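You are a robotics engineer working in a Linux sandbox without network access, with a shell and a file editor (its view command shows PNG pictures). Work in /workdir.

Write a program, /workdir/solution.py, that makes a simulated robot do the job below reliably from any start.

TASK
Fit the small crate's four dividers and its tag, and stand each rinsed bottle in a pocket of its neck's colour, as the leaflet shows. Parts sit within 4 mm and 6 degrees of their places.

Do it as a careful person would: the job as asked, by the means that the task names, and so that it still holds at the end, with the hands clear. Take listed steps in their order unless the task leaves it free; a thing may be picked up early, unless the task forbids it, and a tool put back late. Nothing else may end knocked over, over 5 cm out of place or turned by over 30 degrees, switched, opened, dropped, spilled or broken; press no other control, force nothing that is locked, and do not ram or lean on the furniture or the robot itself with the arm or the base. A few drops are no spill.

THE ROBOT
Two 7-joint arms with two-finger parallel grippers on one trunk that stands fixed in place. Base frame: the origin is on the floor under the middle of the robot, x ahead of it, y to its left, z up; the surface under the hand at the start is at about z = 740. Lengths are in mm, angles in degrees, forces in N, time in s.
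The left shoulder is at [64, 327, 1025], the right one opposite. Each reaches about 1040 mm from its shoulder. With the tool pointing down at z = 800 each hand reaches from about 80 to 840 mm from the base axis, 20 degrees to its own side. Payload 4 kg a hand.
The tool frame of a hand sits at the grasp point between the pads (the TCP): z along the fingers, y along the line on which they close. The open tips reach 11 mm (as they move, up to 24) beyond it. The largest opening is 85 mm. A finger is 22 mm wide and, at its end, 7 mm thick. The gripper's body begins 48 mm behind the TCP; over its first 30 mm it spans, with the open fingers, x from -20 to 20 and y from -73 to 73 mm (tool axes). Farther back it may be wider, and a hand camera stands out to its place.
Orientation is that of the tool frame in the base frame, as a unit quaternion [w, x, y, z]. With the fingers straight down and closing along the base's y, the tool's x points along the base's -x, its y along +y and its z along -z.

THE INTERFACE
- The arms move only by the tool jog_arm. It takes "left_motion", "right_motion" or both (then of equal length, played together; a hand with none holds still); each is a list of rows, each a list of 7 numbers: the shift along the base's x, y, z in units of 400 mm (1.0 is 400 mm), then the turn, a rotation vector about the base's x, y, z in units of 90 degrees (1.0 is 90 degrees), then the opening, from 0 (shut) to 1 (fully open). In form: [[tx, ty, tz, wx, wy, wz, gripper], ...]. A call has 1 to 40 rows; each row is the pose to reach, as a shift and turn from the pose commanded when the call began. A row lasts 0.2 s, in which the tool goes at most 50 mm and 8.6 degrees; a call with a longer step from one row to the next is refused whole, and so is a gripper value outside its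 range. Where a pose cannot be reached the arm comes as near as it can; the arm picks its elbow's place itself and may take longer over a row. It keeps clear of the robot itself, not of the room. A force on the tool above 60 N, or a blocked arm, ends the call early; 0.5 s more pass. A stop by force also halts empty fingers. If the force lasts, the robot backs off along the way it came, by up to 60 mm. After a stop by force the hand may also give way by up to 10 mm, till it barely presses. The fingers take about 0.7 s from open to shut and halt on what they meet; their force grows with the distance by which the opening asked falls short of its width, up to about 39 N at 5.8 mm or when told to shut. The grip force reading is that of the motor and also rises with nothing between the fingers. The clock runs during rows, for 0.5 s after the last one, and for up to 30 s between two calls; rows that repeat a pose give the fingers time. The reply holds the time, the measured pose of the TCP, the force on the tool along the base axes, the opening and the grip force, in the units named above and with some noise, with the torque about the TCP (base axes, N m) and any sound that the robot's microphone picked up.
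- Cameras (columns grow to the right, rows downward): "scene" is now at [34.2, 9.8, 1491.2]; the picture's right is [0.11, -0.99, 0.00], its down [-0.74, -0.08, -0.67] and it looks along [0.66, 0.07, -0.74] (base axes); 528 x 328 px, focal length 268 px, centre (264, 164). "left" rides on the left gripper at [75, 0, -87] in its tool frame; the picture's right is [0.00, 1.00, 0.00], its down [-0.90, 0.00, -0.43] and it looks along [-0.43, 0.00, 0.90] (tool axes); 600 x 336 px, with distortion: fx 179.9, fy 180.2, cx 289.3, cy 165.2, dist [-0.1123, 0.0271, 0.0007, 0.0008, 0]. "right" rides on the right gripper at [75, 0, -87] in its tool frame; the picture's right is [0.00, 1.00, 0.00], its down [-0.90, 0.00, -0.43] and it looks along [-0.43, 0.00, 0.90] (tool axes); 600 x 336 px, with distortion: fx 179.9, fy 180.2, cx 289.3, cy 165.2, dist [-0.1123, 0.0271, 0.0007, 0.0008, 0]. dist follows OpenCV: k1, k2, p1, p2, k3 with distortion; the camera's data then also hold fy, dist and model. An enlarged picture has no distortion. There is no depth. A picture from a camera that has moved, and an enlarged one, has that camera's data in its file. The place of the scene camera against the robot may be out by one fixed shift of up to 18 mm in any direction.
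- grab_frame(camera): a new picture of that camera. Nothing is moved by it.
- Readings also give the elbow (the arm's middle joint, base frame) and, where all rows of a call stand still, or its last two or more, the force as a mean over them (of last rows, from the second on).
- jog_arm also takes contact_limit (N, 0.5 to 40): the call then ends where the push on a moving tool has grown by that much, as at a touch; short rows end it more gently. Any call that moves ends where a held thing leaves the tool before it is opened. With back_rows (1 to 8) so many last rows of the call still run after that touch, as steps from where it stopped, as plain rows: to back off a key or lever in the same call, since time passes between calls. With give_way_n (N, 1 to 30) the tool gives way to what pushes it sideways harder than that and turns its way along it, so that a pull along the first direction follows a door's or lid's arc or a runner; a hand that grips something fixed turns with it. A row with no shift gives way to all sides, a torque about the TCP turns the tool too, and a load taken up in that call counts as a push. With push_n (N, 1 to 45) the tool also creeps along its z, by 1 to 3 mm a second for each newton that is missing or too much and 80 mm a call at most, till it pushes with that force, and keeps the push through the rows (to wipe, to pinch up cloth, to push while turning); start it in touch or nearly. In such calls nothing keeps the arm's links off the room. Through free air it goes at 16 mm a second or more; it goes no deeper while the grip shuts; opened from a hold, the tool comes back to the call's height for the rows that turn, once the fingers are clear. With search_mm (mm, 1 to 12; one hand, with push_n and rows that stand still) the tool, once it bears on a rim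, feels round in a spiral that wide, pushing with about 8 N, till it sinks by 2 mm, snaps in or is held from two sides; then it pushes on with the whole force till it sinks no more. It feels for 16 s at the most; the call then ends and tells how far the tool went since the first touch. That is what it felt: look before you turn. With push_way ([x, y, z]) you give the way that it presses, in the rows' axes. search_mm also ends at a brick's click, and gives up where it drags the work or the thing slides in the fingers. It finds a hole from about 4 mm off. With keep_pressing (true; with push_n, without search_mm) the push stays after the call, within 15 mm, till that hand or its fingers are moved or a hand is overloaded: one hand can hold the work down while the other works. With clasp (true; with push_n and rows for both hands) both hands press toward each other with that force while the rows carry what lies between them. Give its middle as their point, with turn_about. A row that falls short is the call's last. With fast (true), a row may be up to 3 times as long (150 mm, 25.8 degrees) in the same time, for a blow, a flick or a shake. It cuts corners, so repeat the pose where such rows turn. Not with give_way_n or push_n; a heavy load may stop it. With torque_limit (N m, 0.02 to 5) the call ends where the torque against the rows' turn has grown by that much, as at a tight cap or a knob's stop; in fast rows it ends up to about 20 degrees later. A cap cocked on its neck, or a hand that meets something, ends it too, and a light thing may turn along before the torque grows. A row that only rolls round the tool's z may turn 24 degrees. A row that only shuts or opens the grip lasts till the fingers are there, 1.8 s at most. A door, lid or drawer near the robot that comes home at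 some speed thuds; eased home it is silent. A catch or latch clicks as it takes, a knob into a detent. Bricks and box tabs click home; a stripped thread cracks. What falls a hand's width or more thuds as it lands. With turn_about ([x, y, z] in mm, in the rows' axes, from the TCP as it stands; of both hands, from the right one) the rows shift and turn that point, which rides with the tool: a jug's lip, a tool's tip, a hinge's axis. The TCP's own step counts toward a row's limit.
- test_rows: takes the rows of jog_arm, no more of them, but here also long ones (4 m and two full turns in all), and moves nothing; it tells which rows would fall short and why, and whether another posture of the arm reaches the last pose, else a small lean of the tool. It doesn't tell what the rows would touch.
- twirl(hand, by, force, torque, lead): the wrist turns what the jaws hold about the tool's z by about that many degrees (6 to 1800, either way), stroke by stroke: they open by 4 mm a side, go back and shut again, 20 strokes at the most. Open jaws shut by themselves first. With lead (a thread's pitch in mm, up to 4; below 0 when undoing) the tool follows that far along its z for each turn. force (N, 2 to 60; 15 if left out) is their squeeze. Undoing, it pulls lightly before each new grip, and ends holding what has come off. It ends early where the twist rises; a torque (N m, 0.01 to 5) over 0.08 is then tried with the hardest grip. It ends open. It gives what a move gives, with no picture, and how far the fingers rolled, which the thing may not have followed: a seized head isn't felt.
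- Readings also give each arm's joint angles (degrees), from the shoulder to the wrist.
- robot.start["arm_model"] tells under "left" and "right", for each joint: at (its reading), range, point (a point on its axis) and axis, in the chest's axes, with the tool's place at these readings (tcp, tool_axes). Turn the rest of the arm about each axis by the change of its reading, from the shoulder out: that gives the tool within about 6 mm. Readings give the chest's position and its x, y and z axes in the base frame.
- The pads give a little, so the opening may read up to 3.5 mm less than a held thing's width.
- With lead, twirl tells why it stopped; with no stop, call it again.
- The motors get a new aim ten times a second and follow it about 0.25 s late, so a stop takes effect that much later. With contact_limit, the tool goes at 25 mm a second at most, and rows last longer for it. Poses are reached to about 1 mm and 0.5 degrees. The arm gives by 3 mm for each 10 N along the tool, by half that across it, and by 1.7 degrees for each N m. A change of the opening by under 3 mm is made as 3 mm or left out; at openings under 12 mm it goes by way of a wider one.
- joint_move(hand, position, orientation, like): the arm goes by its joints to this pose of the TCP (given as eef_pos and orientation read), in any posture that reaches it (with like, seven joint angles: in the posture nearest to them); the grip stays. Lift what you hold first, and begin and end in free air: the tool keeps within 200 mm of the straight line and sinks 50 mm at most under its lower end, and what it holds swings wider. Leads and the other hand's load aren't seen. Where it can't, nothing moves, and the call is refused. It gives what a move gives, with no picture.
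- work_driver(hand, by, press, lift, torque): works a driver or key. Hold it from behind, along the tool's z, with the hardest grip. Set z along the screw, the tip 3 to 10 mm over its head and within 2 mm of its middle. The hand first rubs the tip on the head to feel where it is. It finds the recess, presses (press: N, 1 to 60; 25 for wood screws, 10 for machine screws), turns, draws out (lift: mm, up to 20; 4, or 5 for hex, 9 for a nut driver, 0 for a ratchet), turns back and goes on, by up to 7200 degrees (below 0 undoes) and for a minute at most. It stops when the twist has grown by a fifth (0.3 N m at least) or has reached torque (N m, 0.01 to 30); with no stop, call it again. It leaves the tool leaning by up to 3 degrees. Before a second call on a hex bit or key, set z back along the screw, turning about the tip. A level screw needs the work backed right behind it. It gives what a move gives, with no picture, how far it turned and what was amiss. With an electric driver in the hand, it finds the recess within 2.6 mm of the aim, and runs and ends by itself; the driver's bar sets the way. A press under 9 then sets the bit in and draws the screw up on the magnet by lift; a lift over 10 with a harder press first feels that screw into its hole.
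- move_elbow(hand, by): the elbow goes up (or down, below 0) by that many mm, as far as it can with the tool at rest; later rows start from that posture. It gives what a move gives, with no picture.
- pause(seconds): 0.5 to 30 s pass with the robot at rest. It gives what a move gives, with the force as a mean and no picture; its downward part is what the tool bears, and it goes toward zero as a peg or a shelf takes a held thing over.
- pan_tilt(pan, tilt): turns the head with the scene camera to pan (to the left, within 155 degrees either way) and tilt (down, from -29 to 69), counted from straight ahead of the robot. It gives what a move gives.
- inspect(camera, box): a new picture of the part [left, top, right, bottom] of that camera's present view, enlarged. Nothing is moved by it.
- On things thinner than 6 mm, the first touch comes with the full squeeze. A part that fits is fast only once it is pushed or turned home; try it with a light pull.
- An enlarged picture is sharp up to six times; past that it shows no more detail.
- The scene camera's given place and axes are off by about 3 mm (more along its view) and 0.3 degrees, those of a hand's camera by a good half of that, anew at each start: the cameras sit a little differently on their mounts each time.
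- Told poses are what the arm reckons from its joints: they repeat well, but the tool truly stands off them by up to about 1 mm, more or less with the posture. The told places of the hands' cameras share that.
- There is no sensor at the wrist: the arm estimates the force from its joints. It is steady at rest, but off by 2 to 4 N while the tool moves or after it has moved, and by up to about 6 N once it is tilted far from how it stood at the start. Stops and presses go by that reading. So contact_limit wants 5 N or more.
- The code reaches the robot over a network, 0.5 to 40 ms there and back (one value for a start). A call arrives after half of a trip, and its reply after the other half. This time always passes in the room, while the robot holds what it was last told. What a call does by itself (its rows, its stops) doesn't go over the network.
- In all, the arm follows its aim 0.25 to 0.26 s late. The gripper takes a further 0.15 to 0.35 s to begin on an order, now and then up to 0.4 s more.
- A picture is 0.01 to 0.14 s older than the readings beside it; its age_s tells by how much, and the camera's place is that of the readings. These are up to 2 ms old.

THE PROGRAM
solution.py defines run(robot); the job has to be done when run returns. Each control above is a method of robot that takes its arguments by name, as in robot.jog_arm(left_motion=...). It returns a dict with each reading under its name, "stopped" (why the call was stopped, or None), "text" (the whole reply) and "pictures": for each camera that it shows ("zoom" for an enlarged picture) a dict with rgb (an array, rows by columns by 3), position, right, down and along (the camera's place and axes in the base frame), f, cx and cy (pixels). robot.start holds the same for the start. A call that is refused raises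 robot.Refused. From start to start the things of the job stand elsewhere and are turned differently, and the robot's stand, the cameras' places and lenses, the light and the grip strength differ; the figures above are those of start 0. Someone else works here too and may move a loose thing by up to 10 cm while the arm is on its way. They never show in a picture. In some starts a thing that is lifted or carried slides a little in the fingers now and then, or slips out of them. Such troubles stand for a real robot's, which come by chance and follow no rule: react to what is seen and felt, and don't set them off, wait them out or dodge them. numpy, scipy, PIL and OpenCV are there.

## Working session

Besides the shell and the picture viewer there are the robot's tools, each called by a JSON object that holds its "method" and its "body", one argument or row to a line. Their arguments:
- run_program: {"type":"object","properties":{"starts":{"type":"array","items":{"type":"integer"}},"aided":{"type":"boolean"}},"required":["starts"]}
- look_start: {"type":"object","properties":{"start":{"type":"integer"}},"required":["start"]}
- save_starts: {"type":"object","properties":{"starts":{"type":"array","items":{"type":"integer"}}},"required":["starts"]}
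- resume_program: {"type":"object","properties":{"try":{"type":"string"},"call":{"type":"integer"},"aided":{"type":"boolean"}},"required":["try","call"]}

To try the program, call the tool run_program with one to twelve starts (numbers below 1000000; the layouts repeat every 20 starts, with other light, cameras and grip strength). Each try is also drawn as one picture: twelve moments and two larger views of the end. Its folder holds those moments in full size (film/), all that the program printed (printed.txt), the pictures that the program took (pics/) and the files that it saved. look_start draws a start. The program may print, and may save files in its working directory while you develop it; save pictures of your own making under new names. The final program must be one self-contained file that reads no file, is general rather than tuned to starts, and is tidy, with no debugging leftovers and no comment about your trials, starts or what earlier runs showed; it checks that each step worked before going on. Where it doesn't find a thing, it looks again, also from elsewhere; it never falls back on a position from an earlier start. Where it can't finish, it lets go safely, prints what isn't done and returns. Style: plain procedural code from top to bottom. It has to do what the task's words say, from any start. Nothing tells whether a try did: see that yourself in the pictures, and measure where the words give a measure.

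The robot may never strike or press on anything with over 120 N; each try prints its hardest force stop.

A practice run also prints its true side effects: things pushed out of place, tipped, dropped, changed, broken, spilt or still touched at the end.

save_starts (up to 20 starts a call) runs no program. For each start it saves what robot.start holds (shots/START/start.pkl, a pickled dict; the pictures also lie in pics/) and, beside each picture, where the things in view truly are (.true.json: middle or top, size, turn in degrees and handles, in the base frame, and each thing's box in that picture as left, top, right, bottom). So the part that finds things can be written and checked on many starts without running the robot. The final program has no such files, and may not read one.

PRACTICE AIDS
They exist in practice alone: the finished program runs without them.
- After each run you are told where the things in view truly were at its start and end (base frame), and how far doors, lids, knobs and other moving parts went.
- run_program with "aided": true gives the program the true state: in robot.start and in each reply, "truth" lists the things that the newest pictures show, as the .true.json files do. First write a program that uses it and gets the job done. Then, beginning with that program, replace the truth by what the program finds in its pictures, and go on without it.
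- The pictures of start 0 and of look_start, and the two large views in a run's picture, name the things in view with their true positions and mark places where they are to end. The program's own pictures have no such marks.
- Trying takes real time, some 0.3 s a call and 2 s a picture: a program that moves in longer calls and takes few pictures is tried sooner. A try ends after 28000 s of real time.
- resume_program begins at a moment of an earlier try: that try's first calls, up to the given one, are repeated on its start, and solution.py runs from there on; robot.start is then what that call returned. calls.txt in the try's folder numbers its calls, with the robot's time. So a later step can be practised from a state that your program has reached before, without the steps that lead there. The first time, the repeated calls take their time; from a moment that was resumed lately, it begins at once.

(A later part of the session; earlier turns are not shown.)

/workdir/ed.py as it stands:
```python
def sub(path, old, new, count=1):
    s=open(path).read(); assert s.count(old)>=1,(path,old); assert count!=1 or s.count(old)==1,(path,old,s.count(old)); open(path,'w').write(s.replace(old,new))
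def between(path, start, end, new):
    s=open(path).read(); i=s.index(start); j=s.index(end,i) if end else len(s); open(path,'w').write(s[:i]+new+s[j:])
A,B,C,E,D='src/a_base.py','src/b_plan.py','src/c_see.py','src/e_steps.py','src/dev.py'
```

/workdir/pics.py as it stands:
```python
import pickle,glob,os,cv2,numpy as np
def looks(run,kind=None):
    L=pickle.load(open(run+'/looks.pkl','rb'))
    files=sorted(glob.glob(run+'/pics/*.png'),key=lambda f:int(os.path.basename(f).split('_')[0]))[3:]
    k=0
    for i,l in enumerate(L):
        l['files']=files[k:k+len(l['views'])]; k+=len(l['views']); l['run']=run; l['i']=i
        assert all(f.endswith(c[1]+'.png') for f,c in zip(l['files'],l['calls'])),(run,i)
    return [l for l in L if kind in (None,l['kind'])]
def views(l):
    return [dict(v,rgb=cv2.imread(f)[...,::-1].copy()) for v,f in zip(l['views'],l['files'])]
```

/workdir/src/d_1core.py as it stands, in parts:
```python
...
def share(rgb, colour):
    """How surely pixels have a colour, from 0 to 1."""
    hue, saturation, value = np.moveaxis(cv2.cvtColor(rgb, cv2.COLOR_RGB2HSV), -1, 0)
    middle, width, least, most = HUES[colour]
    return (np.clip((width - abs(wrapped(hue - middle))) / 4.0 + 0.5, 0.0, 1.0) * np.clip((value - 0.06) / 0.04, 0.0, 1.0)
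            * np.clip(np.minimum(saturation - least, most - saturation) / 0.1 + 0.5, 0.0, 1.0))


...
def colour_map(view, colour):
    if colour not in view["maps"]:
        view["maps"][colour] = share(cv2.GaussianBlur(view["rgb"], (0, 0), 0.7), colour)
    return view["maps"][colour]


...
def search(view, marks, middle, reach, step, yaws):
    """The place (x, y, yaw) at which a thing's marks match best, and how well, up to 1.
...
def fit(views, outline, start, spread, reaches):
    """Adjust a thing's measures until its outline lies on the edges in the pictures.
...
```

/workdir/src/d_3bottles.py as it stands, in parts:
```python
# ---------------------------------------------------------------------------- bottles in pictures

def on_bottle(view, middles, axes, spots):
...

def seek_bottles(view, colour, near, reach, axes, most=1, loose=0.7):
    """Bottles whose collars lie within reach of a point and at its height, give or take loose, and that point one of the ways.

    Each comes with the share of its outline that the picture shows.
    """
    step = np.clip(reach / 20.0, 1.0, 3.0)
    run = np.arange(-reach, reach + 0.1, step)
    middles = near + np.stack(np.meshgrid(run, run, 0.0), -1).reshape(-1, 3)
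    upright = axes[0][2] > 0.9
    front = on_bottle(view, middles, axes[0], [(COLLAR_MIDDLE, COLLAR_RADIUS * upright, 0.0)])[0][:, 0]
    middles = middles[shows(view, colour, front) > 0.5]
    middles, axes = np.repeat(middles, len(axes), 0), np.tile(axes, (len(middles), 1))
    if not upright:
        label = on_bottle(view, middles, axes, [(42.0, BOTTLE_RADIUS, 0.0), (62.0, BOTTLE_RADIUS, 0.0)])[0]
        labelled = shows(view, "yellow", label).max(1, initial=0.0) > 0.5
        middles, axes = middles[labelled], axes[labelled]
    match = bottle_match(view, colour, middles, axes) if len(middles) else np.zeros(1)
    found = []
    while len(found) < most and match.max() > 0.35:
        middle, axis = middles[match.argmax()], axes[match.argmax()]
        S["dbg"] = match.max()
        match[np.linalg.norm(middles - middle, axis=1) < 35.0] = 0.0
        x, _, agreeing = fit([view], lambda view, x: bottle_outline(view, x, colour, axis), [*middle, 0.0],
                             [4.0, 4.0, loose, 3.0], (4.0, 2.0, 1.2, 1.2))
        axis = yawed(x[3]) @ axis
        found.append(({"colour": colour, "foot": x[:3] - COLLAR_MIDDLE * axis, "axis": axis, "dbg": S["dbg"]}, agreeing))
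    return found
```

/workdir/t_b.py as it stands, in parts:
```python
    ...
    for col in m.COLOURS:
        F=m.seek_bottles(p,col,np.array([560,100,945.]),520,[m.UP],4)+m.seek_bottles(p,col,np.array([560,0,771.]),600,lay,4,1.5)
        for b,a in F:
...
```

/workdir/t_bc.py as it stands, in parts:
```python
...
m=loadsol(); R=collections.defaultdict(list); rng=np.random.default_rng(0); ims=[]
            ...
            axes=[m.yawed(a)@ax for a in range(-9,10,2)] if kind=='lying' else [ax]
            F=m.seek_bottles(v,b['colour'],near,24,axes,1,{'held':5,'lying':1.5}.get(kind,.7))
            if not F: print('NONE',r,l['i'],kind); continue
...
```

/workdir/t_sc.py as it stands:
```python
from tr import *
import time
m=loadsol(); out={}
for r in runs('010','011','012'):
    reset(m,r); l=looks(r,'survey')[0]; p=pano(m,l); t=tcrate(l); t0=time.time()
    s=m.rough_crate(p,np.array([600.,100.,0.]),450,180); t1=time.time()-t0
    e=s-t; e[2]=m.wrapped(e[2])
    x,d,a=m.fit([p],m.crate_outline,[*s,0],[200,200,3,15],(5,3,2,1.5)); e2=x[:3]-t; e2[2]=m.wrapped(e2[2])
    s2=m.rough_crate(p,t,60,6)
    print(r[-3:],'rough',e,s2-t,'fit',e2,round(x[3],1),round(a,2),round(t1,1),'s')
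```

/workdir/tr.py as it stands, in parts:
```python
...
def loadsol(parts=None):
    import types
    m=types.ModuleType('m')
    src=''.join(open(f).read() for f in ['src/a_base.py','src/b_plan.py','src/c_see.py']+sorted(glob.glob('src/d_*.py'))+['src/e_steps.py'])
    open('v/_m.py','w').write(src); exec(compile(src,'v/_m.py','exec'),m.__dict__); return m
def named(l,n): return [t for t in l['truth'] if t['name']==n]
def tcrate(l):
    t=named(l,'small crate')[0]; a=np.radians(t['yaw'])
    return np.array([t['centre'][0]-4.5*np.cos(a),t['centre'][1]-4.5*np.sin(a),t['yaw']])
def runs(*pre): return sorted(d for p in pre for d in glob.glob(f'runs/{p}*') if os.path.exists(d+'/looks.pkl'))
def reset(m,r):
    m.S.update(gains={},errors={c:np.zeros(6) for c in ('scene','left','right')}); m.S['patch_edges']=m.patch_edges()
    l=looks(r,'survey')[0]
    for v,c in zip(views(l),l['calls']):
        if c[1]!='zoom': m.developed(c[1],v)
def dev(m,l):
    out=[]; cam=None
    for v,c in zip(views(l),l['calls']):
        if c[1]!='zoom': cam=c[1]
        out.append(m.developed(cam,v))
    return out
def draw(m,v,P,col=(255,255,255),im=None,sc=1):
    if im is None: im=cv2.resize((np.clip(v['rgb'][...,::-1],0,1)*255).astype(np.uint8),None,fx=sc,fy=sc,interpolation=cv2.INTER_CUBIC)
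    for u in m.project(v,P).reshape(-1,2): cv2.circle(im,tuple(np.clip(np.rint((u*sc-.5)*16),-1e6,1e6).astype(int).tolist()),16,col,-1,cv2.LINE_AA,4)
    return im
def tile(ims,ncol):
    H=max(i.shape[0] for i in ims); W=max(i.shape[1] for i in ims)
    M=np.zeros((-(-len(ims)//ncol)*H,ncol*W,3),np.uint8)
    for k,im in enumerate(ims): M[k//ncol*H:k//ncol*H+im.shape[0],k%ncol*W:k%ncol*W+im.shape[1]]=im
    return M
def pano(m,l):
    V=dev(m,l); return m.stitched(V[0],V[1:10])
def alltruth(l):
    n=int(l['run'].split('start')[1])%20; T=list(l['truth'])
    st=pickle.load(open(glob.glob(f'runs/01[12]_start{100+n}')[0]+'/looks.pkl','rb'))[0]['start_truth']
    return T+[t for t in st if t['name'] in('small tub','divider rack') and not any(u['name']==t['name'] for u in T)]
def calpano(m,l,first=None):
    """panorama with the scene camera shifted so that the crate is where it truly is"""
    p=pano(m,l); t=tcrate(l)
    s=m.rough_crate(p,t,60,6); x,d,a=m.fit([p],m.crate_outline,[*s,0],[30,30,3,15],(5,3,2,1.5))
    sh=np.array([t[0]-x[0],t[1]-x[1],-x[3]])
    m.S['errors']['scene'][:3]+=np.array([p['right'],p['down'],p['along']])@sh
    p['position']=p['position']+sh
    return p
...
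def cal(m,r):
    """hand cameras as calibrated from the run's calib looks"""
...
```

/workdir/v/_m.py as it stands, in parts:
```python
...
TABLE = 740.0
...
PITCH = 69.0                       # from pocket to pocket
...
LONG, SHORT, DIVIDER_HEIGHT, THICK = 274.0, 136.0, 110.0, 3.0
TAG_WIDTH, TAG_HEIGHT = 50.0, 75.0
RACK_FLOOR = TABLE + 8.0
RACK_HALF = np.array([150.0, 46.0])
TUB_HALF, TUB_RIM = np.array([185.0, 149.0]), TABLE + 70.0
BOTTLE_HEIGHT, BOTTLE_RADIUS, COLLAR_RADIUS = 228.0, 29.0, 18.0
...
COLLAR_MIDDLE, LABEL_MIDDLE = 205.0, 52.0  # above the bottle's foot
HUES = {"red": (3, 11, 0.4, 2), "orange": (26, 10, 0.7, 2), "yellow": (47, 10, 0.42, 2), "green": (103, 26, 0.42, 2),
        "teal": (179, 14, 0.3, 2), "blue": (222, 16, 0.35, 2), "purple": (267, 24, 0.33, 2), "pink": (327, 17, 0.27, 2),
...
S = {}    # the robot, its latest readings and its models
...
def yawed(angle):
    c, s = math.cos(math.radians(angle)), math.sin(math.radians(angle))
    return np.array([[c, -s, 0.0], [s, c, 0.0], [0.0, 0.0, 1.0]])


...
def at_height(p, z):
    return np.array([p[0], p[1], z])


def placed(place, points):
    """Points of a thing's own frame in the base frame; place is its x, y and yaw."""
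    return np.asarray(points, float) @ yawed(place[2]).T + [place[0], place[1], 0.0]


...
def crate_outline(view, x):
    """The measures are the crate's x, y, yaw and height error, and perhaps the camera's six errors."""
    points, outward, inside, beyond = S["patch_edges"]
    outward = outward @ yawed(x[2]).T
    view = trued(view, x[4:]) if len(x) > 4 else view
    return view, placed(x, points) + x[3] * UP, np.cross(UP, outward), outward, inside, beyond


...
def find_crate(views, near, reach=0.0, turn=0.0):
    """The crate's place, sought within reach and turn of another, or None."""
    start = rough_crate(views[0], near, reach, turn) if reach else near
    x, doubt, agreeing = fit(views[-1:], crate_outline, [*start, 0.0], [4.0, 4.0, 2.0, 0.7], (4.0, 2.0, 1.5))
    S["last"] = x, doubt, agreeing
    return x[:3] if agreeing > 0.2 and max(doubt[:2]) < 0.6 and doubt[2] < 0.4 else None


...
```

View /workdir/v/a.png

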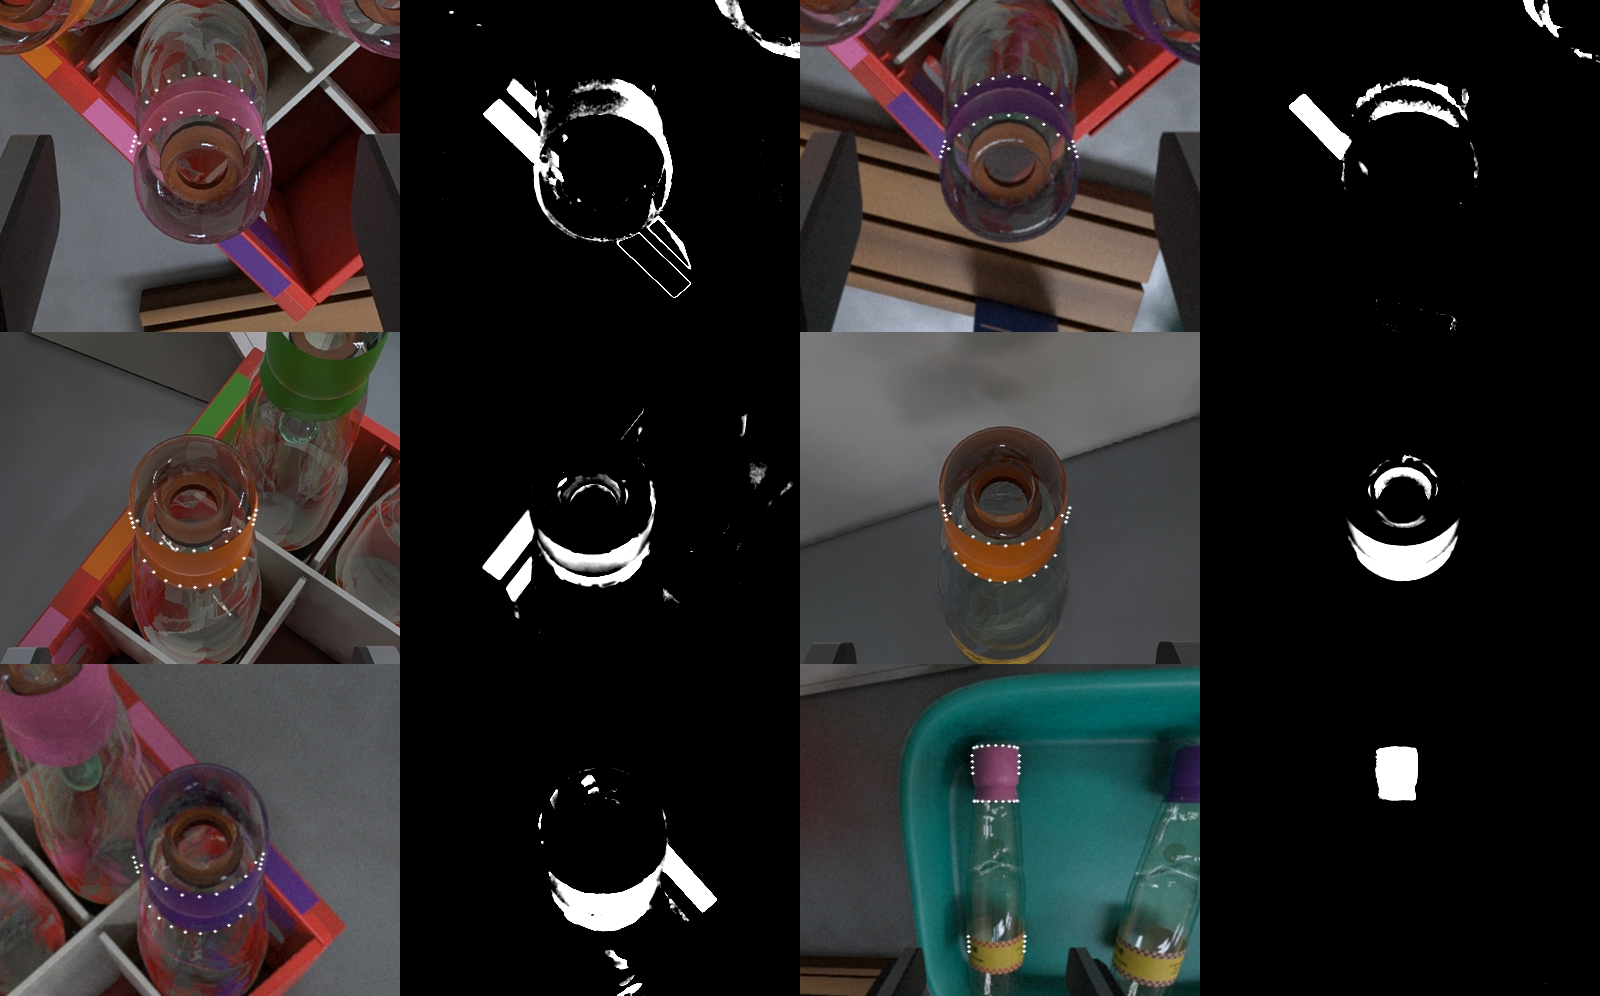

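```bash
cd /workdir && export OMP_NUM_THREADS=1 && python3 - <<'E'
from ed import *
between(A,'HUES = {','\n# ------','''HUES = {"red": (3, 11, 0.4, 2), "orange": (25, 11, 0.64, 2), "yellow": (47, 10, 0.42, 2), "green": (100, 30, 0.42, 2),
        "teal": (179, 14, 0.3, 2), "blue": (222, 16, 0.35, 2), "purple": (275, 31, 0.3, 2), "pink": (333, 22, 0.25, 0.68),
        "brown": (27, 10, 0.33, 0.7)}      # hue, its tolerance, least and most saturation
''')
F='src/d_3bottles.py'
sub(F,'< 35.0] = 0.0','< min(35.0, reach / 3.0)] = 0.0')
sub(F,'def seek_bottles(view, colour, near, reach, axes, most=1, loose=0.7):','def seek_bottles(view, colour, near, reach, axes, loose):')
sub(F,'while len(found) < most and match.max() > 0.35:','while len(found) < 6 and match.max() > 0.3:')
sub(F,'    return found\n','    return sorted(found, key=lambda one: -one[1])\n')
sub('t_bc.py',"axes,1,{","axes,{")
sub('t_b.py',"[m.UP],4)","[m.UP],.7)"); sub('t_b.py',"lay,4,1.5","lay,1.5")
E
python3 t_bc.py; python3 t_b.py; python3 t_sc.py | awk '{print $(NF-2)}' | tr '\n' ' '
```

```text
runs/010_start20 44 lying pink [ 1.26  0.51 -1.11  0.78  0.62]
runs/010_start36 30 placed green [-0.87  1.13  0.14  0.9   0.62 -0.52  1.03  0.23  0.09  0.16  0.05  0.89 -0.36  0.1 ]
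runs/010_start36 44 lying pink [-0.24  0.21 -0.76  0.78  0.62]
stand 17 
 mean [-0.27  0.04  0.05  0.92  0.88] 
 sd   [0.83 0.74 0.08 0.16 0.08] 
 min  [-1.49 -1.22 -0.11  0.32  0.73] 
 max  [1.39 1.19 0.23 1.   0.96]
placed 49 
 mean [-0.33  0.13  0.07  0.82  0.82  0.12 -0.05  0.16  0.16  0.19  0.09  0.58 -0.45  0.18] 
 sd   [0.89 0.61 0.06 0.15 0.09 0.63 0.6  0.07 0.04 0.04 0.02 0.13 0.51 0.47] 
 min  [-1.53 -1.01 -0.06  0.31  0.62 -1.14 -1.12 -0.02  0.09  0.13  0.05  0.27 -1.62 -0.91] 
 max  [1.58 1.19 0.21 1.   1.   1.26 1.23 0.29 0.36 0.28 0.18 0.89 0.58 1.47]
lying 16 
 mean [ 0.11  0.26 -0.64  0.8   0.75] 
 sd   [1.33 0.56 0.55 0.08 0.09] 
 min  [-2.03 -0.68 -1.39  0.55  0.62] 
 max  [1.95 1.18 0.4  0.9  0.91]
held 16 
 mean [0.11 0.49 1.21 0.93 0.96] 
 sd   [0.63 0.74 0.89 0.16 0.04] 
 min  [-0.7  -1.25 -0.24  0.33  0.85] 
 max  [1.01 1.73 3.01 1.   1.  ]
0.741795539855957
S 96 mean [ 0.35  0.17 -0.05  0.  ] sd [1.33 1.01 0.1  0.  ] max [2.73 2.51 0.32 0.  ]
   good ('102', 'green', 'S', 0.94, 0.69, array([-0.99, -0.77,  0.03]), 0)
   good ('113', 'green', 'S', 0.98, 0.69, array([1.17, 0.32, 0.02]), 0)
   good ('t20', 'pink', 'S', 0.99, 0.73, array([ 1.32, -0.56,  0.14]), 0)
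   good ('t23', 'pink', 'S', 1.0, 0.73, array([-1.5 ,  0.7 ,  0.01]), 0)
   good ('t33', 'pink', 'S', 1.0, 0.73, array([-1.38,  1.06, -0.32]), 0)
   good ('100', 'pink', 'S', 1.0, 0.73, array([ 1.55,  1.19, -0.16]), 0)
   good ('103', 'green', 'S', 0.86, 0.92, array([-0.55, -0.49, -0.17]), 0)
   good ('109', 'orange', 'S', 0.88, 0.85, array([-1.32, -0.52, -0.22]), 0)
   good ('114', 'green', 'S', 0.89, 0.92, array([ 1.08,  0.44, -0.11]), 0)
   good ('100', 'green', 'S', 0.9, 0.92, array([ 0.39, -0.57, -0.01]), 0)
   bad ('103', 'pink', 'S', 0.81, 0.46, array([736., 200., 740.]))
   bad ('119', 'orange', 'S', 0.79, 0.46, array([477., 135., 740.]))
   bad ('t23', 'green', 'S', 0.65, 0.42, array([732., 317., 740.]))
   bad ('103', 'orange', 'S', 0.79, 0.42, array([608., 249., 740.]))
   bad ('107', 'orange', 'S', 0.74, 0.42, array([486.,  97., 740.]))
   bad ('109', 'pink', 'S', 0.8, 0.42, array([528., 123., 740.]))
   bad ('112', 'purple', 'S', 0.64, 0.42, array([676., -48., 740.]))
   bad ('t23', 'pink', 'S', 0.77, 0.38, array([739., 200., 740.]))
L 96 mean [ 1.04 -0.66 -0.98 -0.1 ] sd [1.99 1.49 0.24 0.56] max [5.89 4.5  1.48 2.59]
   good ('108', 'pink', 'L', 0.67, 0.32, array([ 0.71, -3.14, -0.89]), -2.5944822578197204)
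   good ('108', 'purple', 'L', 0.62, 0.44, array([ 1.27, -1.39, -1.11]), -0.8444634414266261)
   good ('t36', 'pink', 'L', 0.57, 0.47, array([ 4.82, -1.89, -0.88]), 0.08389271494641548)
   good ('112', 'purple', 'L', 0.62, 0.47, array([-1.14,  2.04, -0.87]), -0.9794825646149263)
   good ('110', 'pink', 'L', 0.68, 0.5, array([ 0.5 , -1.74, -0.95]), -0.4218397019840552)
   good ('t20', 'pink', 'L', 0.69, 0.53, array([ 0.87,  0.18, -0.7 ]), -0.4571235679501626)
   good ('112', 'pink', 'L', 0.56, 0.53, array([ 0.43, -0.36, -1.03]), 0.40787791250323835)
   good ('t36', 'pink', 'L', 0.57, 0.47, array([ 4.82, -1.89, -0.88]), 0.08389271494641548)
   good ('117', 'pink', 'L', 0.6, 0.53, array([ 1.8 , -1.39, -1.02]), 0.5205527042577671)
   good ('102', 'pink', 'L', 0.61, 0.53, array([ 3.5 , -0.36, -0.79]), 0.6318452916032982)
   bad ('108', 'pink', 'L', 0.37, 0.47, array([751., 217., 771.]))
   bad ('112', 'green', 'L', 0.48, 0.47, array([772., 208., 771.]))
   bad ('104', 'orange', 'L', 0.51, 0.44, array([628., 395., 771.]))
   bad ('108', 'orange', 'L', 0.55, 0.44, array([700., 290., 771.]))
   bad ('t20', 'orange', 'L', 0.59, 0.41, array([783., 378., 771.]))
   bad ('100', 'orange', 'L', 0.56, 0.41, array([782., 381., 771.]))
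   bad ('102', 'pink', 'L', 0.38, 0.38, array([748., 343., 771.]))
   bad ('105', 'pink', 'L', 0.44, 0.38, array([691., 292., 771.]))
0.99 0.98 0.99 0.91 1.0 0.92 0.98 0.95 0.99 0.95 0.96 0.95 0.97 0.93 0.84 0.98 0.96 0.98 0.98 0.98 0.91 0.98 0.98 0.96 
```

```bash
cd /workdir && export OMP_NUM_THREADS=1 && python3 - <<'E'
from ed import *
F='src/d_1core.py'
sub(F,'''    if colour not in view["maps"]:
        view["maps"][colour] = share(cv2.GaussianBlur(view["rgb"], (0, 0), 0.7), colour)
    return view["maps"][colour]
''','''    """How surely each pixel has a colour; "light" stands for thin lines that are lighter than both their sides."""
    if colour not in view["maps"]:
        rgb = cv2.GaussianBlur(view["rgb"], (0, 0), 0.7)
        if colour == "light":
            beside = cv2.morphologyEx(rgb.min(-1), cv2.MORPH_OPEN, cv2.getStructuringElement(cv2.MORPH_ELLIPSE, (7, 7)))
            view["maps"][colour] = np.clip(6.0 * (rgb.min(-1) - beside) / (beside + 0.1) - 0.15, 0.0, 1.0)
        else:
            view["maps"][colour] = share(rgb, colour)
    return view["maps"][colour]
''')
open('src/d_4parts.py','w').write('''# ---------------------------------------------------------------------------- tub, rack, dividers and tag in pictures

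def find_tub(view):
    """The tub's place by its rim, or None."""
    def rim(out, sides):
        (x, y), run = TUB_HALF + out, np.linspace(-0.7, 0.7, 6)
        return ([(side * x, t * y, TUB_RIM) for side in (1, -1) for t in run]
                + [(t * x, side * y, TUB_RIM) for side in sides for t in run])

    marks = [("teal", 1.0, rim(-5.0, (1, -1))), ("teal", -0.6, rim(5.0, (1,))), ("teal", -0.3, rim(14.0, (1,)))]
    place, match = search(view, marks, (560.0, -250.0), 380.0, 4.0, np.arange(-135.0, -44.0, 2.0))
    return place if match > 0.6 else None


def find_rack(view):
    """The rack's place by its near side, which no divider hides, or None."""
    x, y = RACK_HALF
    run = np.linspace(-0.97 * x, 0.97 * x, 14)
    marks = [("brown", 1.0, [(t, 4.0 - y, RACK_TOP) for t in run] + [(t, -y, TABLE + 6.0) for t in run]),
             ("brown", -1.0, [(t, -y - 5.0, TABLE) for t in run]),
             ("brown", -2.0, [(side * (x + 5.0), -y, TABLE + h) for side in (1, -1) for h in (8.0, 22.0)])]
    place = search(view, marks, (450.0, 120.0), 320.0, 4.0, np.arange(-140.0, -39.0, 2.0))[0]
    place, match = search(view, marks, place, 20.0, 1.0, place[2] + np.arange(-3.0, 3.1, 0.5))
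    return place if match > 0.5 else None


def top_run(length, count):
    """Places along a divider's top edge, clear of the long one's slots."""
    run = np.linspace(-length / 2 + 7.0, length / 2 - 7.0, count)
    return run[abs(run - PITCH * np.round(run / PITCH)) > 7.0] if length == LONG else run


def rough_plate(view, length, near, top, reach):
    """The place near another at which a divider's top edge shows as a light line, and how well it does."""
    marks = [("light", 1.0, [(t, 0.0, top) for t in top_run(length, 20)]),
             ("light", -1.0, [(side * (length / 2 + t), 0.0, top) for side in (1, -1) for t in (4.0, 8.0)])]
    return search(view, marks, near, reach, 1.0, near[2] + np.arange(-3.0, 3.1, 0.5))


def plate_outline(view, x, length, top, ends):
    """The measures are the x, y and yaw of a divider's top edge. Its corners are cut off."""
    edges = [((t, side * THICK / 2, top), (1, 0, 0), (0, side, 0)) for t in top_run(length, 20) for side in (1, -1)]
    run, _, height = (view["position"] - at_height(x, top)) @ yawed(x[2])
    for end in ends:
        low = length / 2 - end * run < height
        edges += [((end * (length / 2 - CORNER * (not low)), 0.0, top - CORNER * low), (0, 1, 0), (end, 0, 0))] * 4
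    points, along, outward = (np.array(column, float) for column in zip(*edges))
    return (view, placed(x, points), along @ yawed(x[2]).T, outward @ yawed(x[2]).T,
            np.full(len(edges), "light"), np.full(len(edges), ""))


def rough_tag(view, near, top, reach):
    """The place near another at which the tag shows with its top at that height, and how well it does."""
    x = TAG_WIDTH / 2
    marks = [("blue", 1.0, [(t, 0.0, top - down) for t in (3.0 - x, 0.0, x - 3.0) for down in (3.0, 36.0, 44.0)]),
             ("blue", -0.5, [(t, 0.0, top + 5.0) for t in (-15.0, 0.0, 15.0)]
              + [(side * (x + 3.0), 0.0, top - down) for side in (1, -1) for down in (5.0, 20.0, 40.0)])]
    return search(view, marks, near, reach, 1.5, near[2] + np.arange(-6.0, 6.1, 2.0))


def tag_outline(view, x, top):
    """The measures are the tag's x, y and yaw."""
    run, across, _ = (view["position"] - at_height(x, top)) @ yawed(x[2])
    edges = [((t, -np.sign(across) * THICK / 2, top), (1, 0, 0), (0, 0, 1)) for t in np.linspace(-19.0, 19.0, 8)]
    for side in (1, -1):
        y = np.sign(across) * np.sign(TAG_WIDTH / 2 - side * run) * THICK / 2
        edges += [((side * TAG_WIDTH / 2, y, top - down), (0, 0, 1), (side, 0, 0)) for down in np.linspace(7.0, 45.0, 6)]
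    points, along, outward = (np.array(column, float) for column in zip(*edges))
    return (view, placed(x, points), along @ yawed(x[2]).T, outward @ yawed(x[2]).T,
            np.full(len(edges), "blue"), np.full(len(edges), ""))


''')
sub(A,'''RACK_FLOOR = TABLE + 8.0
RACK_HALF = np.array([150.0, 46.0])
''','''CORNER = 3.0                       # is cut off a divider's corners
RACK_HALF, RACK_FLOOR, RACK_TOP = np.array([150.0, 46.0]), TABLE + 8.0, TABLE + 26.0
RACK_PLACES = [(LONG, 0.0, 34.0), (SHORT, -80.0, 0.0), (SHORT, 80.0, 0.0), (SHORT, -80.0, -34.0), (SHORT, 80.0, -34.0)]
''')
E
cat > t_p.py <<'E'
from tr import *
import time,collections
m=loadsol(); R=collections.defaultdict(list)
def err(p,t):
    if p is None: return [99,99,99]
    e=np.array([p[0]-t['centre'][0],p[1]-t['centre'][1],0])@m.yawed(t['yaw']); return [e[0],e[1],(p[2]-t['yaw']+90)%180-90]
for r in runs('010','011','012'):
  reset(m,r)
  for k,l in enumerate(looks(r,'survey')):
    p=calpano(m,l) if k==0 else pano(m,l); T=alltruth(l); one=lambda n:[t for t in T if t['name']==n]; t0=time.time()
    R['tub'].append(err(m.find_tub(p),one('small tub')[0]))
    rack=m.find_rack(p); R['rack'].append(err(rack,one('divider rack')[0]))
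    if rack is None: continue
    for L,x,y in m.RACK_PLACES:
        near=np.array([*m.placed(rack,[x,y,0])[:2],rack[2]])
        pl,s=m.rough_plate(p,L,near,858,10)
        t=min(one('long divider' if L==m.LONG else 'short divider'),key=lambda t:np.linalg.norm(t['centre'][:2]-near[:2]))
        if np.linalg.norm(t['centre'][:2]-near[:2])<15: R['plate%d%d'%(x,y)].append(err(pl,t)+[s])
        else: R['noplate'].append([s])
    tg,s=m.rough_tag(p,rack,823,160); t=one('crate tag')[0]
    if t['centre'][2]<800: R['tag'].append(err(tg,t)+[s])
    else: R['notag'].append([s])
    c=tcrate(l)
    for L,o in ((m.LONG,0),(m.SHORT,-69),(m.SHORT,0),(m.SHORT,69)):
        g=np.array([*m.placed(c,[o,0,0])[:2],c[2]+90*(L!=m.LONG)])
        R['in' if t['centre'][2]>800 else 'notin'].append([m.rough_plate(p,L,g,856,3)[1]])
    h=np.array([*m.placed(c,[145.5,0,0])[:2],c[2]+90]); tg,s=m.rough_tag(p,h,890,6)
    R['tagin' if t['centre'][2]>800 else 'tagnotin'].append(err(tg,t)+[s] if t['centre'][2]>800 else [s])
print(time.time()-t0)
for k,a in R.items(): a=np.array(a); print(k,len(a),'mean',a.mean(0),'sd',a.std(0),'min',a.min(0),'max',a.max(0))
E
python3 t_p.py
```

```text
0.31581997871398926
tub 29 mean [-1.95 -4.43  1.14] sd [1.47 2.88 1.2 ] min [-4.78 -8.96 -2.  ] max [0.71 0.93 3.  ]
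rack 29 mean [ 0.36  1.4  -0.07] sd [1.35 0.83 0.34] min [-2.16 -0.   -0.5 ] max [2.96 3.06 0.5 ]
plate034 25 mean [ 0.7  -0.64  0.02  0.97] sd [1.32 0.62 0.33 0.03] min [-2.08 -2.05 -0.5   0.85] max [3.61 0.08 0.5  1.  ]
plate-800 25 mean [ 1.68 -0.61  0.02  0.98] sd [2.91 0.6  0.26 0.01] min [-2.48 -1.75 -0.5   0.96] max [7.02 0.59 0.5  0.99]
plate800 25 mean [ 1.14 -0.51  0.06  0.89] sd [2.64 0.78 0.41 0.1 ] min [-4.02 -1.89 -0.5   0.56] max [4.99 0.67 1.   0.97]
plate-80-34 25 mean [ 1.95 -0.5   0.02  0.89] sd [2.39 0.63 0.3  0.08] min [-2.42 -1.7  -0.5   0.68] max [5.43 0.56 0.5  0.98]
noplate 45 mean [0.13] sd [0.16] min [0.] max [0.7]
tag 25 mean [-0.14  0.73 -0.78  0.96] sd [1.1  0.77 1.23 0.02] min [-1.6  -1.11 -2.5   0.91] max [2.46 2.04 1.5  0.99]
notin 100 mean [0.26] sd [0.18] min [0.06] max [0.85]
tagnotin 25 mean [0.] sd [0.] min [0.] max [0.]
notag 4 mean [0.1] sd [0.12] min [0.] max [0.3]
in 16 mean [0.6] sd [0.14] min [0.39] max [0.9]
tagin 4 mean [-0.62  0.05  0.5   0.49] sd [1.87 1.7  4.09 0.33] min [-3.31 -2.73 -6.    0.19] max [1.42 1.48 4.   0.99]
```

```bash
cd /workdir && export OMP_NUM_THREADS=1 && python3 - <<'E'
from ed import *
F='src/d_1core.py'
sub(F,'''            view["maps"][colour] = np.clip(6.0 * (rgb.min(-1) - beside) / (beside + 0.1) - 0.15, 0.0, 1.0)
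''','''            view["maps"][colour] = (np.clip(8.0 * (rgb.min(-1) - beside) / (beside + 0.1) - 0.2, 0.0, 1.0)
                                    * np.clip(8.0 * (rgb.min(-1) / (rgb.max(-1) + 1e-3) - 0.62), 0.0, 1.0))
''')
F='src/d_4parts.py'
sub(F,'np.linspace(-length / 2 + 7.0, length / 2 - 7.0, count)','np.linspace(-length / 2 + 4.0, length / 2 - 4.0, 20)')
sub(F,'def top_run(length, count):','def top_run(length):'); sub(F,'top_run(length, 20)','top_run(length)',2)
sub(F,'''             ("light", -1.0, [(side * (length / 2 + t), 0.0, top) for side in (1, -1) for t in (4.0, 8.0)])]''','''             ("light", -0.5, [(side * (length / 2 + t), 0.0, top) for side in (1, -1) for t in (1.0, 3.0, 6.0, 9.0)])]''')
E
python3 t_p.py
cat > t_pc.py <<'E'
from tr import *
import time,collections
m=loadsol(); R=collections.defaultdict(list); rng=np.random.default_rng(1); ims=[]
def err(p,t):
    e=np.array([p[0]-t['centre'][0],p[1]-t['centre'][1],0])@m.yawed(t['yaw']); return [e[0],e[1],(p[2]-t['yaw']+90)%180-90]
for r in runs('010'):
  cal(m,r); L=looks(r)
  for i,l in enumerate(L):
    if l['kind']=='plate':
        V=dev(m,l); pl=l['plate']; n=pl['length']
        t=min(named(l,'long divider' if n==m.LONG else 'short divider'),key=lambda t:np.linalg.norm(t['centre'][:2]-pl['place'][:2]))
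        near=pl['place']+rng.uniform(-1,1,3)*[8,8,1.5]
        s,q=m.rough_plate(V[0],n,near,858,14)
        x,d,a=m.fit(V[1:3],lambda v,x:m.plate_outline(v,x,n,858,(1,-1)),s,[4,4,2],(5,2,1.2,1.2))
        ends=[err(m.fit(V[1:3],lambda v,x:m.plate_outline(v,x,n,858,(e,)),x,[4,4,2],(2,1.2))[0],t)[0] for e in (1,-1)]
        R['plate'].append(err(s,t)+[q]+err(x,t)+[max(d[:2]),d[2],a,ends[0]-ends[1]]); print(r[-2:],i,n,np.array(R['plate'][-1]))
    if l['kind']=='tag':
        V=dev(m,l); t=named(l,'crate tag')[0]; near=l['world']['tag']+rng.uniform(-1,1,3)*[6,6,2]
        s,q=m.rough_tag(V[1],near,823,20)
        x,d,a=m.fit(V[1:2],lambda v,x:m.tag_outline(v,x,823),s,[4,4,4],(4,2,1.2,1.2))
        R['tag'].append(err(s,t)+[q]+err(x,t)+[*d,a]); print('TAG',np.array(R['tag'][-1]))
    if l['kind']=='crate':
        V=dev(m,l); t=tcrate(l)
        c=m.find_crate(V[:2],t+rng.uniform(-1,1,3)*[8,8,2],30,6); x,d,a=m.S['last']; e=x[:3]-t
        R['crate '+str(l['load'])[:9]].append([*e,x[3],*d[:3],a])
        if c is None or abs(e).max()>2.2: print('CRATE',r,i,l['load'],e,d,a)
        if l['load'] is None and i>0 and L[i-1].get('load') and 'divider' in L[i-1]['load']:
            k=len(l['world']['fitted']); n,o=[(m.LONG,0),(m.SHORT,-69),(m.SHORT,0),(m.SHORT,69)][k]
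            g=np.array([*m.placed(c,[o,0,0])[:2],c[2]+90*(n!=m.LONG)])
            y,d,a=m.fit(V[1:2],lambda v,x:m.plate_outline(v,x,n,856,()),g,[2,2,1],(3,2,1.2)); e=(np.array([*(y-g)[:2],0]))@m.yawed(g[2])
            R['in'].append([e[1],y[2]-g[2],a,m.rough_plate(V[0],n,g,856,3)[1]])
            if k<3:
                n,o=[(m.LONG,0),(m.SHORT,-69),(m.SHORT,0),(m.SHORT,69)][k+1]; g=np.array([*m.placed(c,[o,0,0])[:2],c[2]+90])
                R['notin'].append([m.fit(V[1:2],lambda v,x:m.plate_outline(v,x,n,856,()),g,[2,2,1],(3,2,1.2))[2],m.rough_plate(V[0],n,g,856,3)[1]])
for k,a in R.items(): a=np.array(a); print(k,len(a),'\n mean',a.mean(0),'\n sd  ',a.std(0),'\n min ',a.min(0),'\n max ',a.max(0))
E
python3 t_pc.py
```

```text
0.45081329345703125
tub 29 mean [-1.95 -4.43  1.14] sd [1.47 2.88 1.2 ] min [-4.78 -8.96 -2.  ] max [0.71 0.93 3.  ]
rack 29 mean [ 0.36  1.4  -0.07] sd [1.35 0.83 0.34] min [-2.16 -0.   -0.5 ] max [2.96 3.06 0.5 ]
plate034 25 mean [ 0.99 -0.64  0.06  0.98] sd [0.87 0.63 0.33 0.01] min [-0.11 -2.05 -0.5   0.94] max [2.61 0.27 0.5  1.  ]
plate-800 25 mean [ 1.4  -0.68  0.04  0.98] sd [1.31 0.65 0.31 0.01] min [-1.24 -1.89 -0.5   0.96] max [4.02 0.62 0.5  1.  ]
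plate800 25 mean [ 0.9  -0.52  0.08  0.91] sd [0.9  0.75 0.42 0.06] min [-0.6  -1.81 -0.5   0.67] max [2.75 0.64 1.   0.98]
plate-80-34 25 mean [ 1.46 -0.55  0.06  0.91] sd [1.45 0.64 0.29 0.05] min [-1.27 -1.83 -0.5   0.76] max [4.43 0.62 0.5  0.98]
noplate 45 mean [0.04] sd [0.04] min [0.] max [0.16]
tag 25 mean [-0.14  0.73 -0.78  0.96] sd [1.1  0.77 1.23 0.02] min [-1.6  -1.11 -2.5   0.91] max [2.46 2.04 1.5  0.99]
notin 100 mean [0.01] sd [0.03] min [0.] max [0.22]
tagnotin 25 mean [0.] sd [0.] min [0.] max [0.]
notag 4 mean [0.1] sd [0.12] min [0.] max [0.3]
in 16 mean [0.61] sd [0.15] min [0.3] max [0.92]
tagin 4 mean [-0.62  0.05  0.5   0.49] sd [1.87 1.7  4.09 0.33] min [-3.31 -2.73 -6.    0.19] max [1.42 1.48 4.   0.99]
20 9 274.0 [-0.56 -0.75  0.15  1.   -0.34 -0.21  0.25  0.21  0.07  0.44 -1.22]
20 12 136.0 [-1.17 -1.72  1.21  0.98 -0.55 -1.07  0.27  0.22  0.11  0.62 -0.82]
20 15 136.0 [ 0.39 -0.62  1.12  0.99  1.28 -0.59  0.24  0.21  0.11  0.58  2.52]
20 18 136.0 [ 1.18 -0.59  0.25  0.99  1.86 -0.93  0.27  0.22  0.11  0.6   0.89]
CRATE runs/010_start20 22 the green bottle [-1.8  -1.42 -0.93] [2.33 0.42 1.49 0.7 ] 0.0546875
TAG [-0.18 -0.41  1.22  0.93  0.41 -1.    0.41  0.19  0.19  0.89  0.95]
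CRATE runs/010_start20 56 the tag [0.   0.57 0.05] [0.35 0.35 0.19 0.25] 0.1875
23 9 274.0 [ 1.22  0.85 -0.52  1.    0.53  0.78 -0.59  0.2   0.08  0.5  -0.81]
23 12 136.0 [-0.13 -0.34 -1.05  0.98  0.95 -0.23 -0.61  0.16  0.11  0.62  0.06]
23 15 136.0 [ 1.99 -0.02 -0.86  0.99  0.87  0.8  -0.56  0.19  0.11  0.62 -0.51]
23 18 136.0 [ 1.38 -0.03 -0.91  0.99  2.97  0.63 -0.48  0.2   0.11  0.56  1.13]
TAG [-3.88 -7.32 -1.69  0.57 -3.89 -8.53 -1.63  0.66  0.86  3.92  0.15]
CRATE runs/010_start23 53 the tag [ 3.59 13.2   0.13] [0.3  0.32 0.22 0.44] 0.1484375
33 9 274.0 [-1.42 -0.59 -0.61  0.98 -0.3  -0.09 -0.44  0.21  0.07  0.44 -1.96]
33 12 136.0 [-3.23 -0.6   0.42  0.98 -2.88 -0.08 -0.44  0.21  0.11  0.58  1.06]
33 15 136.0 [ 2.2  -0.74 -0.73  0.99  0.58 -0.55 -0.36  0.18  0.11  0.6   0.3 ]
33 18 136.0 [ 1.47 -1.08 -0.14  0.99  0.74 -0.51 -0.34  0.17  0.11  0.6   0.14]
TAG [-1.04 -0.62  0.16  0.96 -0.99 -0.08 -0.39  0.19  0.22  0.88  1.  ]
CRATE runs/010_start33 52 the tag [-0.27 -0.11  0.12] [1.43 0.98 0.74 0.46] 0.09375
36 9 274.0 [ 0.04 -1.46  0.02  1.   -1.17 -0.89  0.08  0.21  0.07  0.44 -1.29]
36 12 136.0 [ 2.61 -1.48  1.4   0.91  1.39 -0.07  0.11  0.21  0.11  0.56 -0.  ]
36 15 136.0 [1.25 0.29 0.01 0.99 1.24 0.05 0.06 0.17 0.11 0.6  0.17]
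36 18 136.0 [ 1.84 -0.38  0.79  0.99  1.4  -0.28  0.15  0.17  0.11  0.6   0.19]
CRATE runs/010_start36 32 the orange bottle [ 0.53 -0.82  0.37] [0.4  0.39 0.22 0.59] 0.171875
TAG [-2.85 -6.93 -7.53  0.58  0.5  -1.15 -4.12  0.29  0.4   1.4   0.4 ]
CRATE runs/010_start36 56 the tag [-1.2  -6.73  0.2 ] [1.13 3.93 1.1  0.42] 0.1015625
crate None 22 
 mean [-0.27 -0.12  0.11  0.01  0.11  0.13  0.06  0.75] 
 sd   [0.86 0.68 0.11 0.47 0.03 0.01 0.01 0.09] 
 min  [-1.66 -1.36 -0.28 -1.03  0.08  0.09  0.05  0.59] 
 max  [1.1  0.99 0.31 0.97 0.16 0.15 0.08 0.9 ]
plate 16 
 mean [ 0.57 -0.58  0.04  0.98  0.53 -0.2  -0.15  0.2   0.1   0.56 -0.01] 
 sd   [1.51 0.65 0.77 0.02 1.32 0.55 0.34 0.02 0.02 0.06 1.07] 
 min  [-3.23 -1.72 -1.05  0.91 -2.88 -1.07 -0.61  0.16  0.07  0.44 -1.96] 
 max  [2.61 0.85 1.4  1.   2.97 0.8  0.27 0.22 0.11 0.62 2.52]
crate the long  4 
 mean [-0.19 -0.15  0.12 -0.28  0.13  0.13  0.07  0.72] 
 sd   [0.71 0.81 0.04 0.09 0.01 0.01 0.01 0.07] 
 min  [-1.36 -0.92  0.08 -0.38  0.13  0.12  0.06  0.65] 
 max  [ 0.5   1.2   0.19 -0.16  0.14  0.15  0.08  0.83]
in 16 
 mean [ 0.1  -0.22  0.75  0.82] 
 sd   [0.48 0.32 0.11 0.1 ] 
 min  [-0.64 -1.03  0.6   0.59] 
 max  [0.97 0.01 0.9  0.95]
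notin 12 
 mean [0.08 0.1 ] 
 sd   [0.03 0.04] 
 min  [0.05 0.05] 
 max  [0.12 0.2 ]
crate a short d 12 
 mean [-0.34 -0.01  0.12 -0.03  0.09  0.12  0.05  0.75] 
 sd   [0.78 0.61 0.06 0.34 0.02 0.01 0.   0.09] 
 min  [-1.46 -0.87 -0.03 -0.77  0.08  0.09  0.05  0.59] 
 max  [0.95 0.87 0.19 0.47 0.14 0.14 0.06 0.88]
crate the green 8 
 mean [ 0.21 -0.23  0.03 -0.17  0.42  0.24  0.26  0.51] 
 sd   [0.9  0.67 0.37 0.33 0.72 0.07 0.46 0.22] 
 min  [-1.8  -1.42 -0.93 -0.76  0.09  0.17  0.06  0.05] 
 max  [1.49 0.82 0.28 0.28 2.33 0.42 1.49 0.82]
crate the orang 8 
 mean [ 0.35 -0.14  0.24 -0.12  0.2   0.21  0.11  0.52] 
 sd   [0.57 0.63 0.08 0.33 0.08 0.07 0.04 0.15] 
 min  [-0.3  -0.82  0.13 -0.77  0.12  0.13  0.07  0.17] 
 max  [1.29 1.38 0.37 0.26 0.4  0.39 0.22 0.74]
crate the pink  8 
 mean [ 0.51  0.12  0.16 -0.03  0.19  0.19  0.1   0.51] 
 sd   [0.53 0.68 0.09 0.15 0.04 0.04 0.02 0.09] 
 min  [-0.17 -1.04  0.01 -0.26  0.13  0.15  0.08  0.34] 
 max  [1.42 1.37 0.31 0.24 0.27 0.26 0.15 0.62]
crate the purpl 8 
 mean [0.66 0.05 0.22 0.11 0.17 0.21 0.1  0.52] 
 sd   [0.8  0.57 0.11 0.43 0.03 0.05 0.02 0.12] 
 min  [-0.86 -0.81  0.02 -0.54  0.14  0.14  0.08  0.34] 
 max  [1.67 0.97 0.38 0.84 0.23 0.28 0.13 0.67]
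tag 4 
 mean [-1.99 -3.82 -1.96  0.76 -0.99 -2.69 -1.43  0.33  0.42  1.77  0.62] 
 sd   [1.46 3.31 3.38 0.18 1.77 3.4  1.71 0.19 0.27 1.26 0.36] 
 min  [-3.88 -7.32 -7.53  0.57 -3.89 -8.53 -4.12  0.19  0.19  0.88  0.15] 
 max  [-0.18 -0.41  1.22  0.96  0.5  -0.08  0.41  0.66  0.86  3.92  1.  ]
crate the tag 4 
 mean [0.53 1.73 0.13 0.25 0.8  1.4  0.56 0.13] 
 sd   [1.82 7.21 0.05 0.17 0.49 1.49 0.38 0.04] 
 min  [-1.2  -6.73  0.05  0.01  0.3   0.32  0.19  0.09] 
 max  [ 3.59 13.2   0.2   0.45  1.43  3.93  1.1   0.19]
```

```bash
cd /workdir && export OMP_NUM_THREADS=1 && cat > t_x.py <<'E'
from tr import *
m=loadsol(); ims=[]
for r in ('23','36'):
    r='runs/010_start'+r; cal(m,r); l=looks(r,'tag')[0]; V=dev(m,l); t=named(l,'crate tag')[0]; x=[*t['centre'][:2],t['yaw']]
    ims+=[draw(m,v,m.tag_outline(v,x,823)[1]) for v in V[:2]]
    l=[l for l in looks(r,'crate') if l['load']=='the tag'][0]; v=dev(m,l)[1]; ims.append(draw(m,v,m.crate_outline(v,[*tcrate(l),0])[1]))
for r,i in (('20',22),('36',32),('33',52)):
    r='runs/010_start'+r; cal(m,r); l=looks(r)[i]; V=dev(m,l); ims+=[draw(m,v,m.crate_outline(v,[*tcrate(l),0])[1]) for v in V[:3]]
cv2.imwrite('v/a.png',tile(ims,3))
E
python3 t_x.py
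```

```text
(no output)
```

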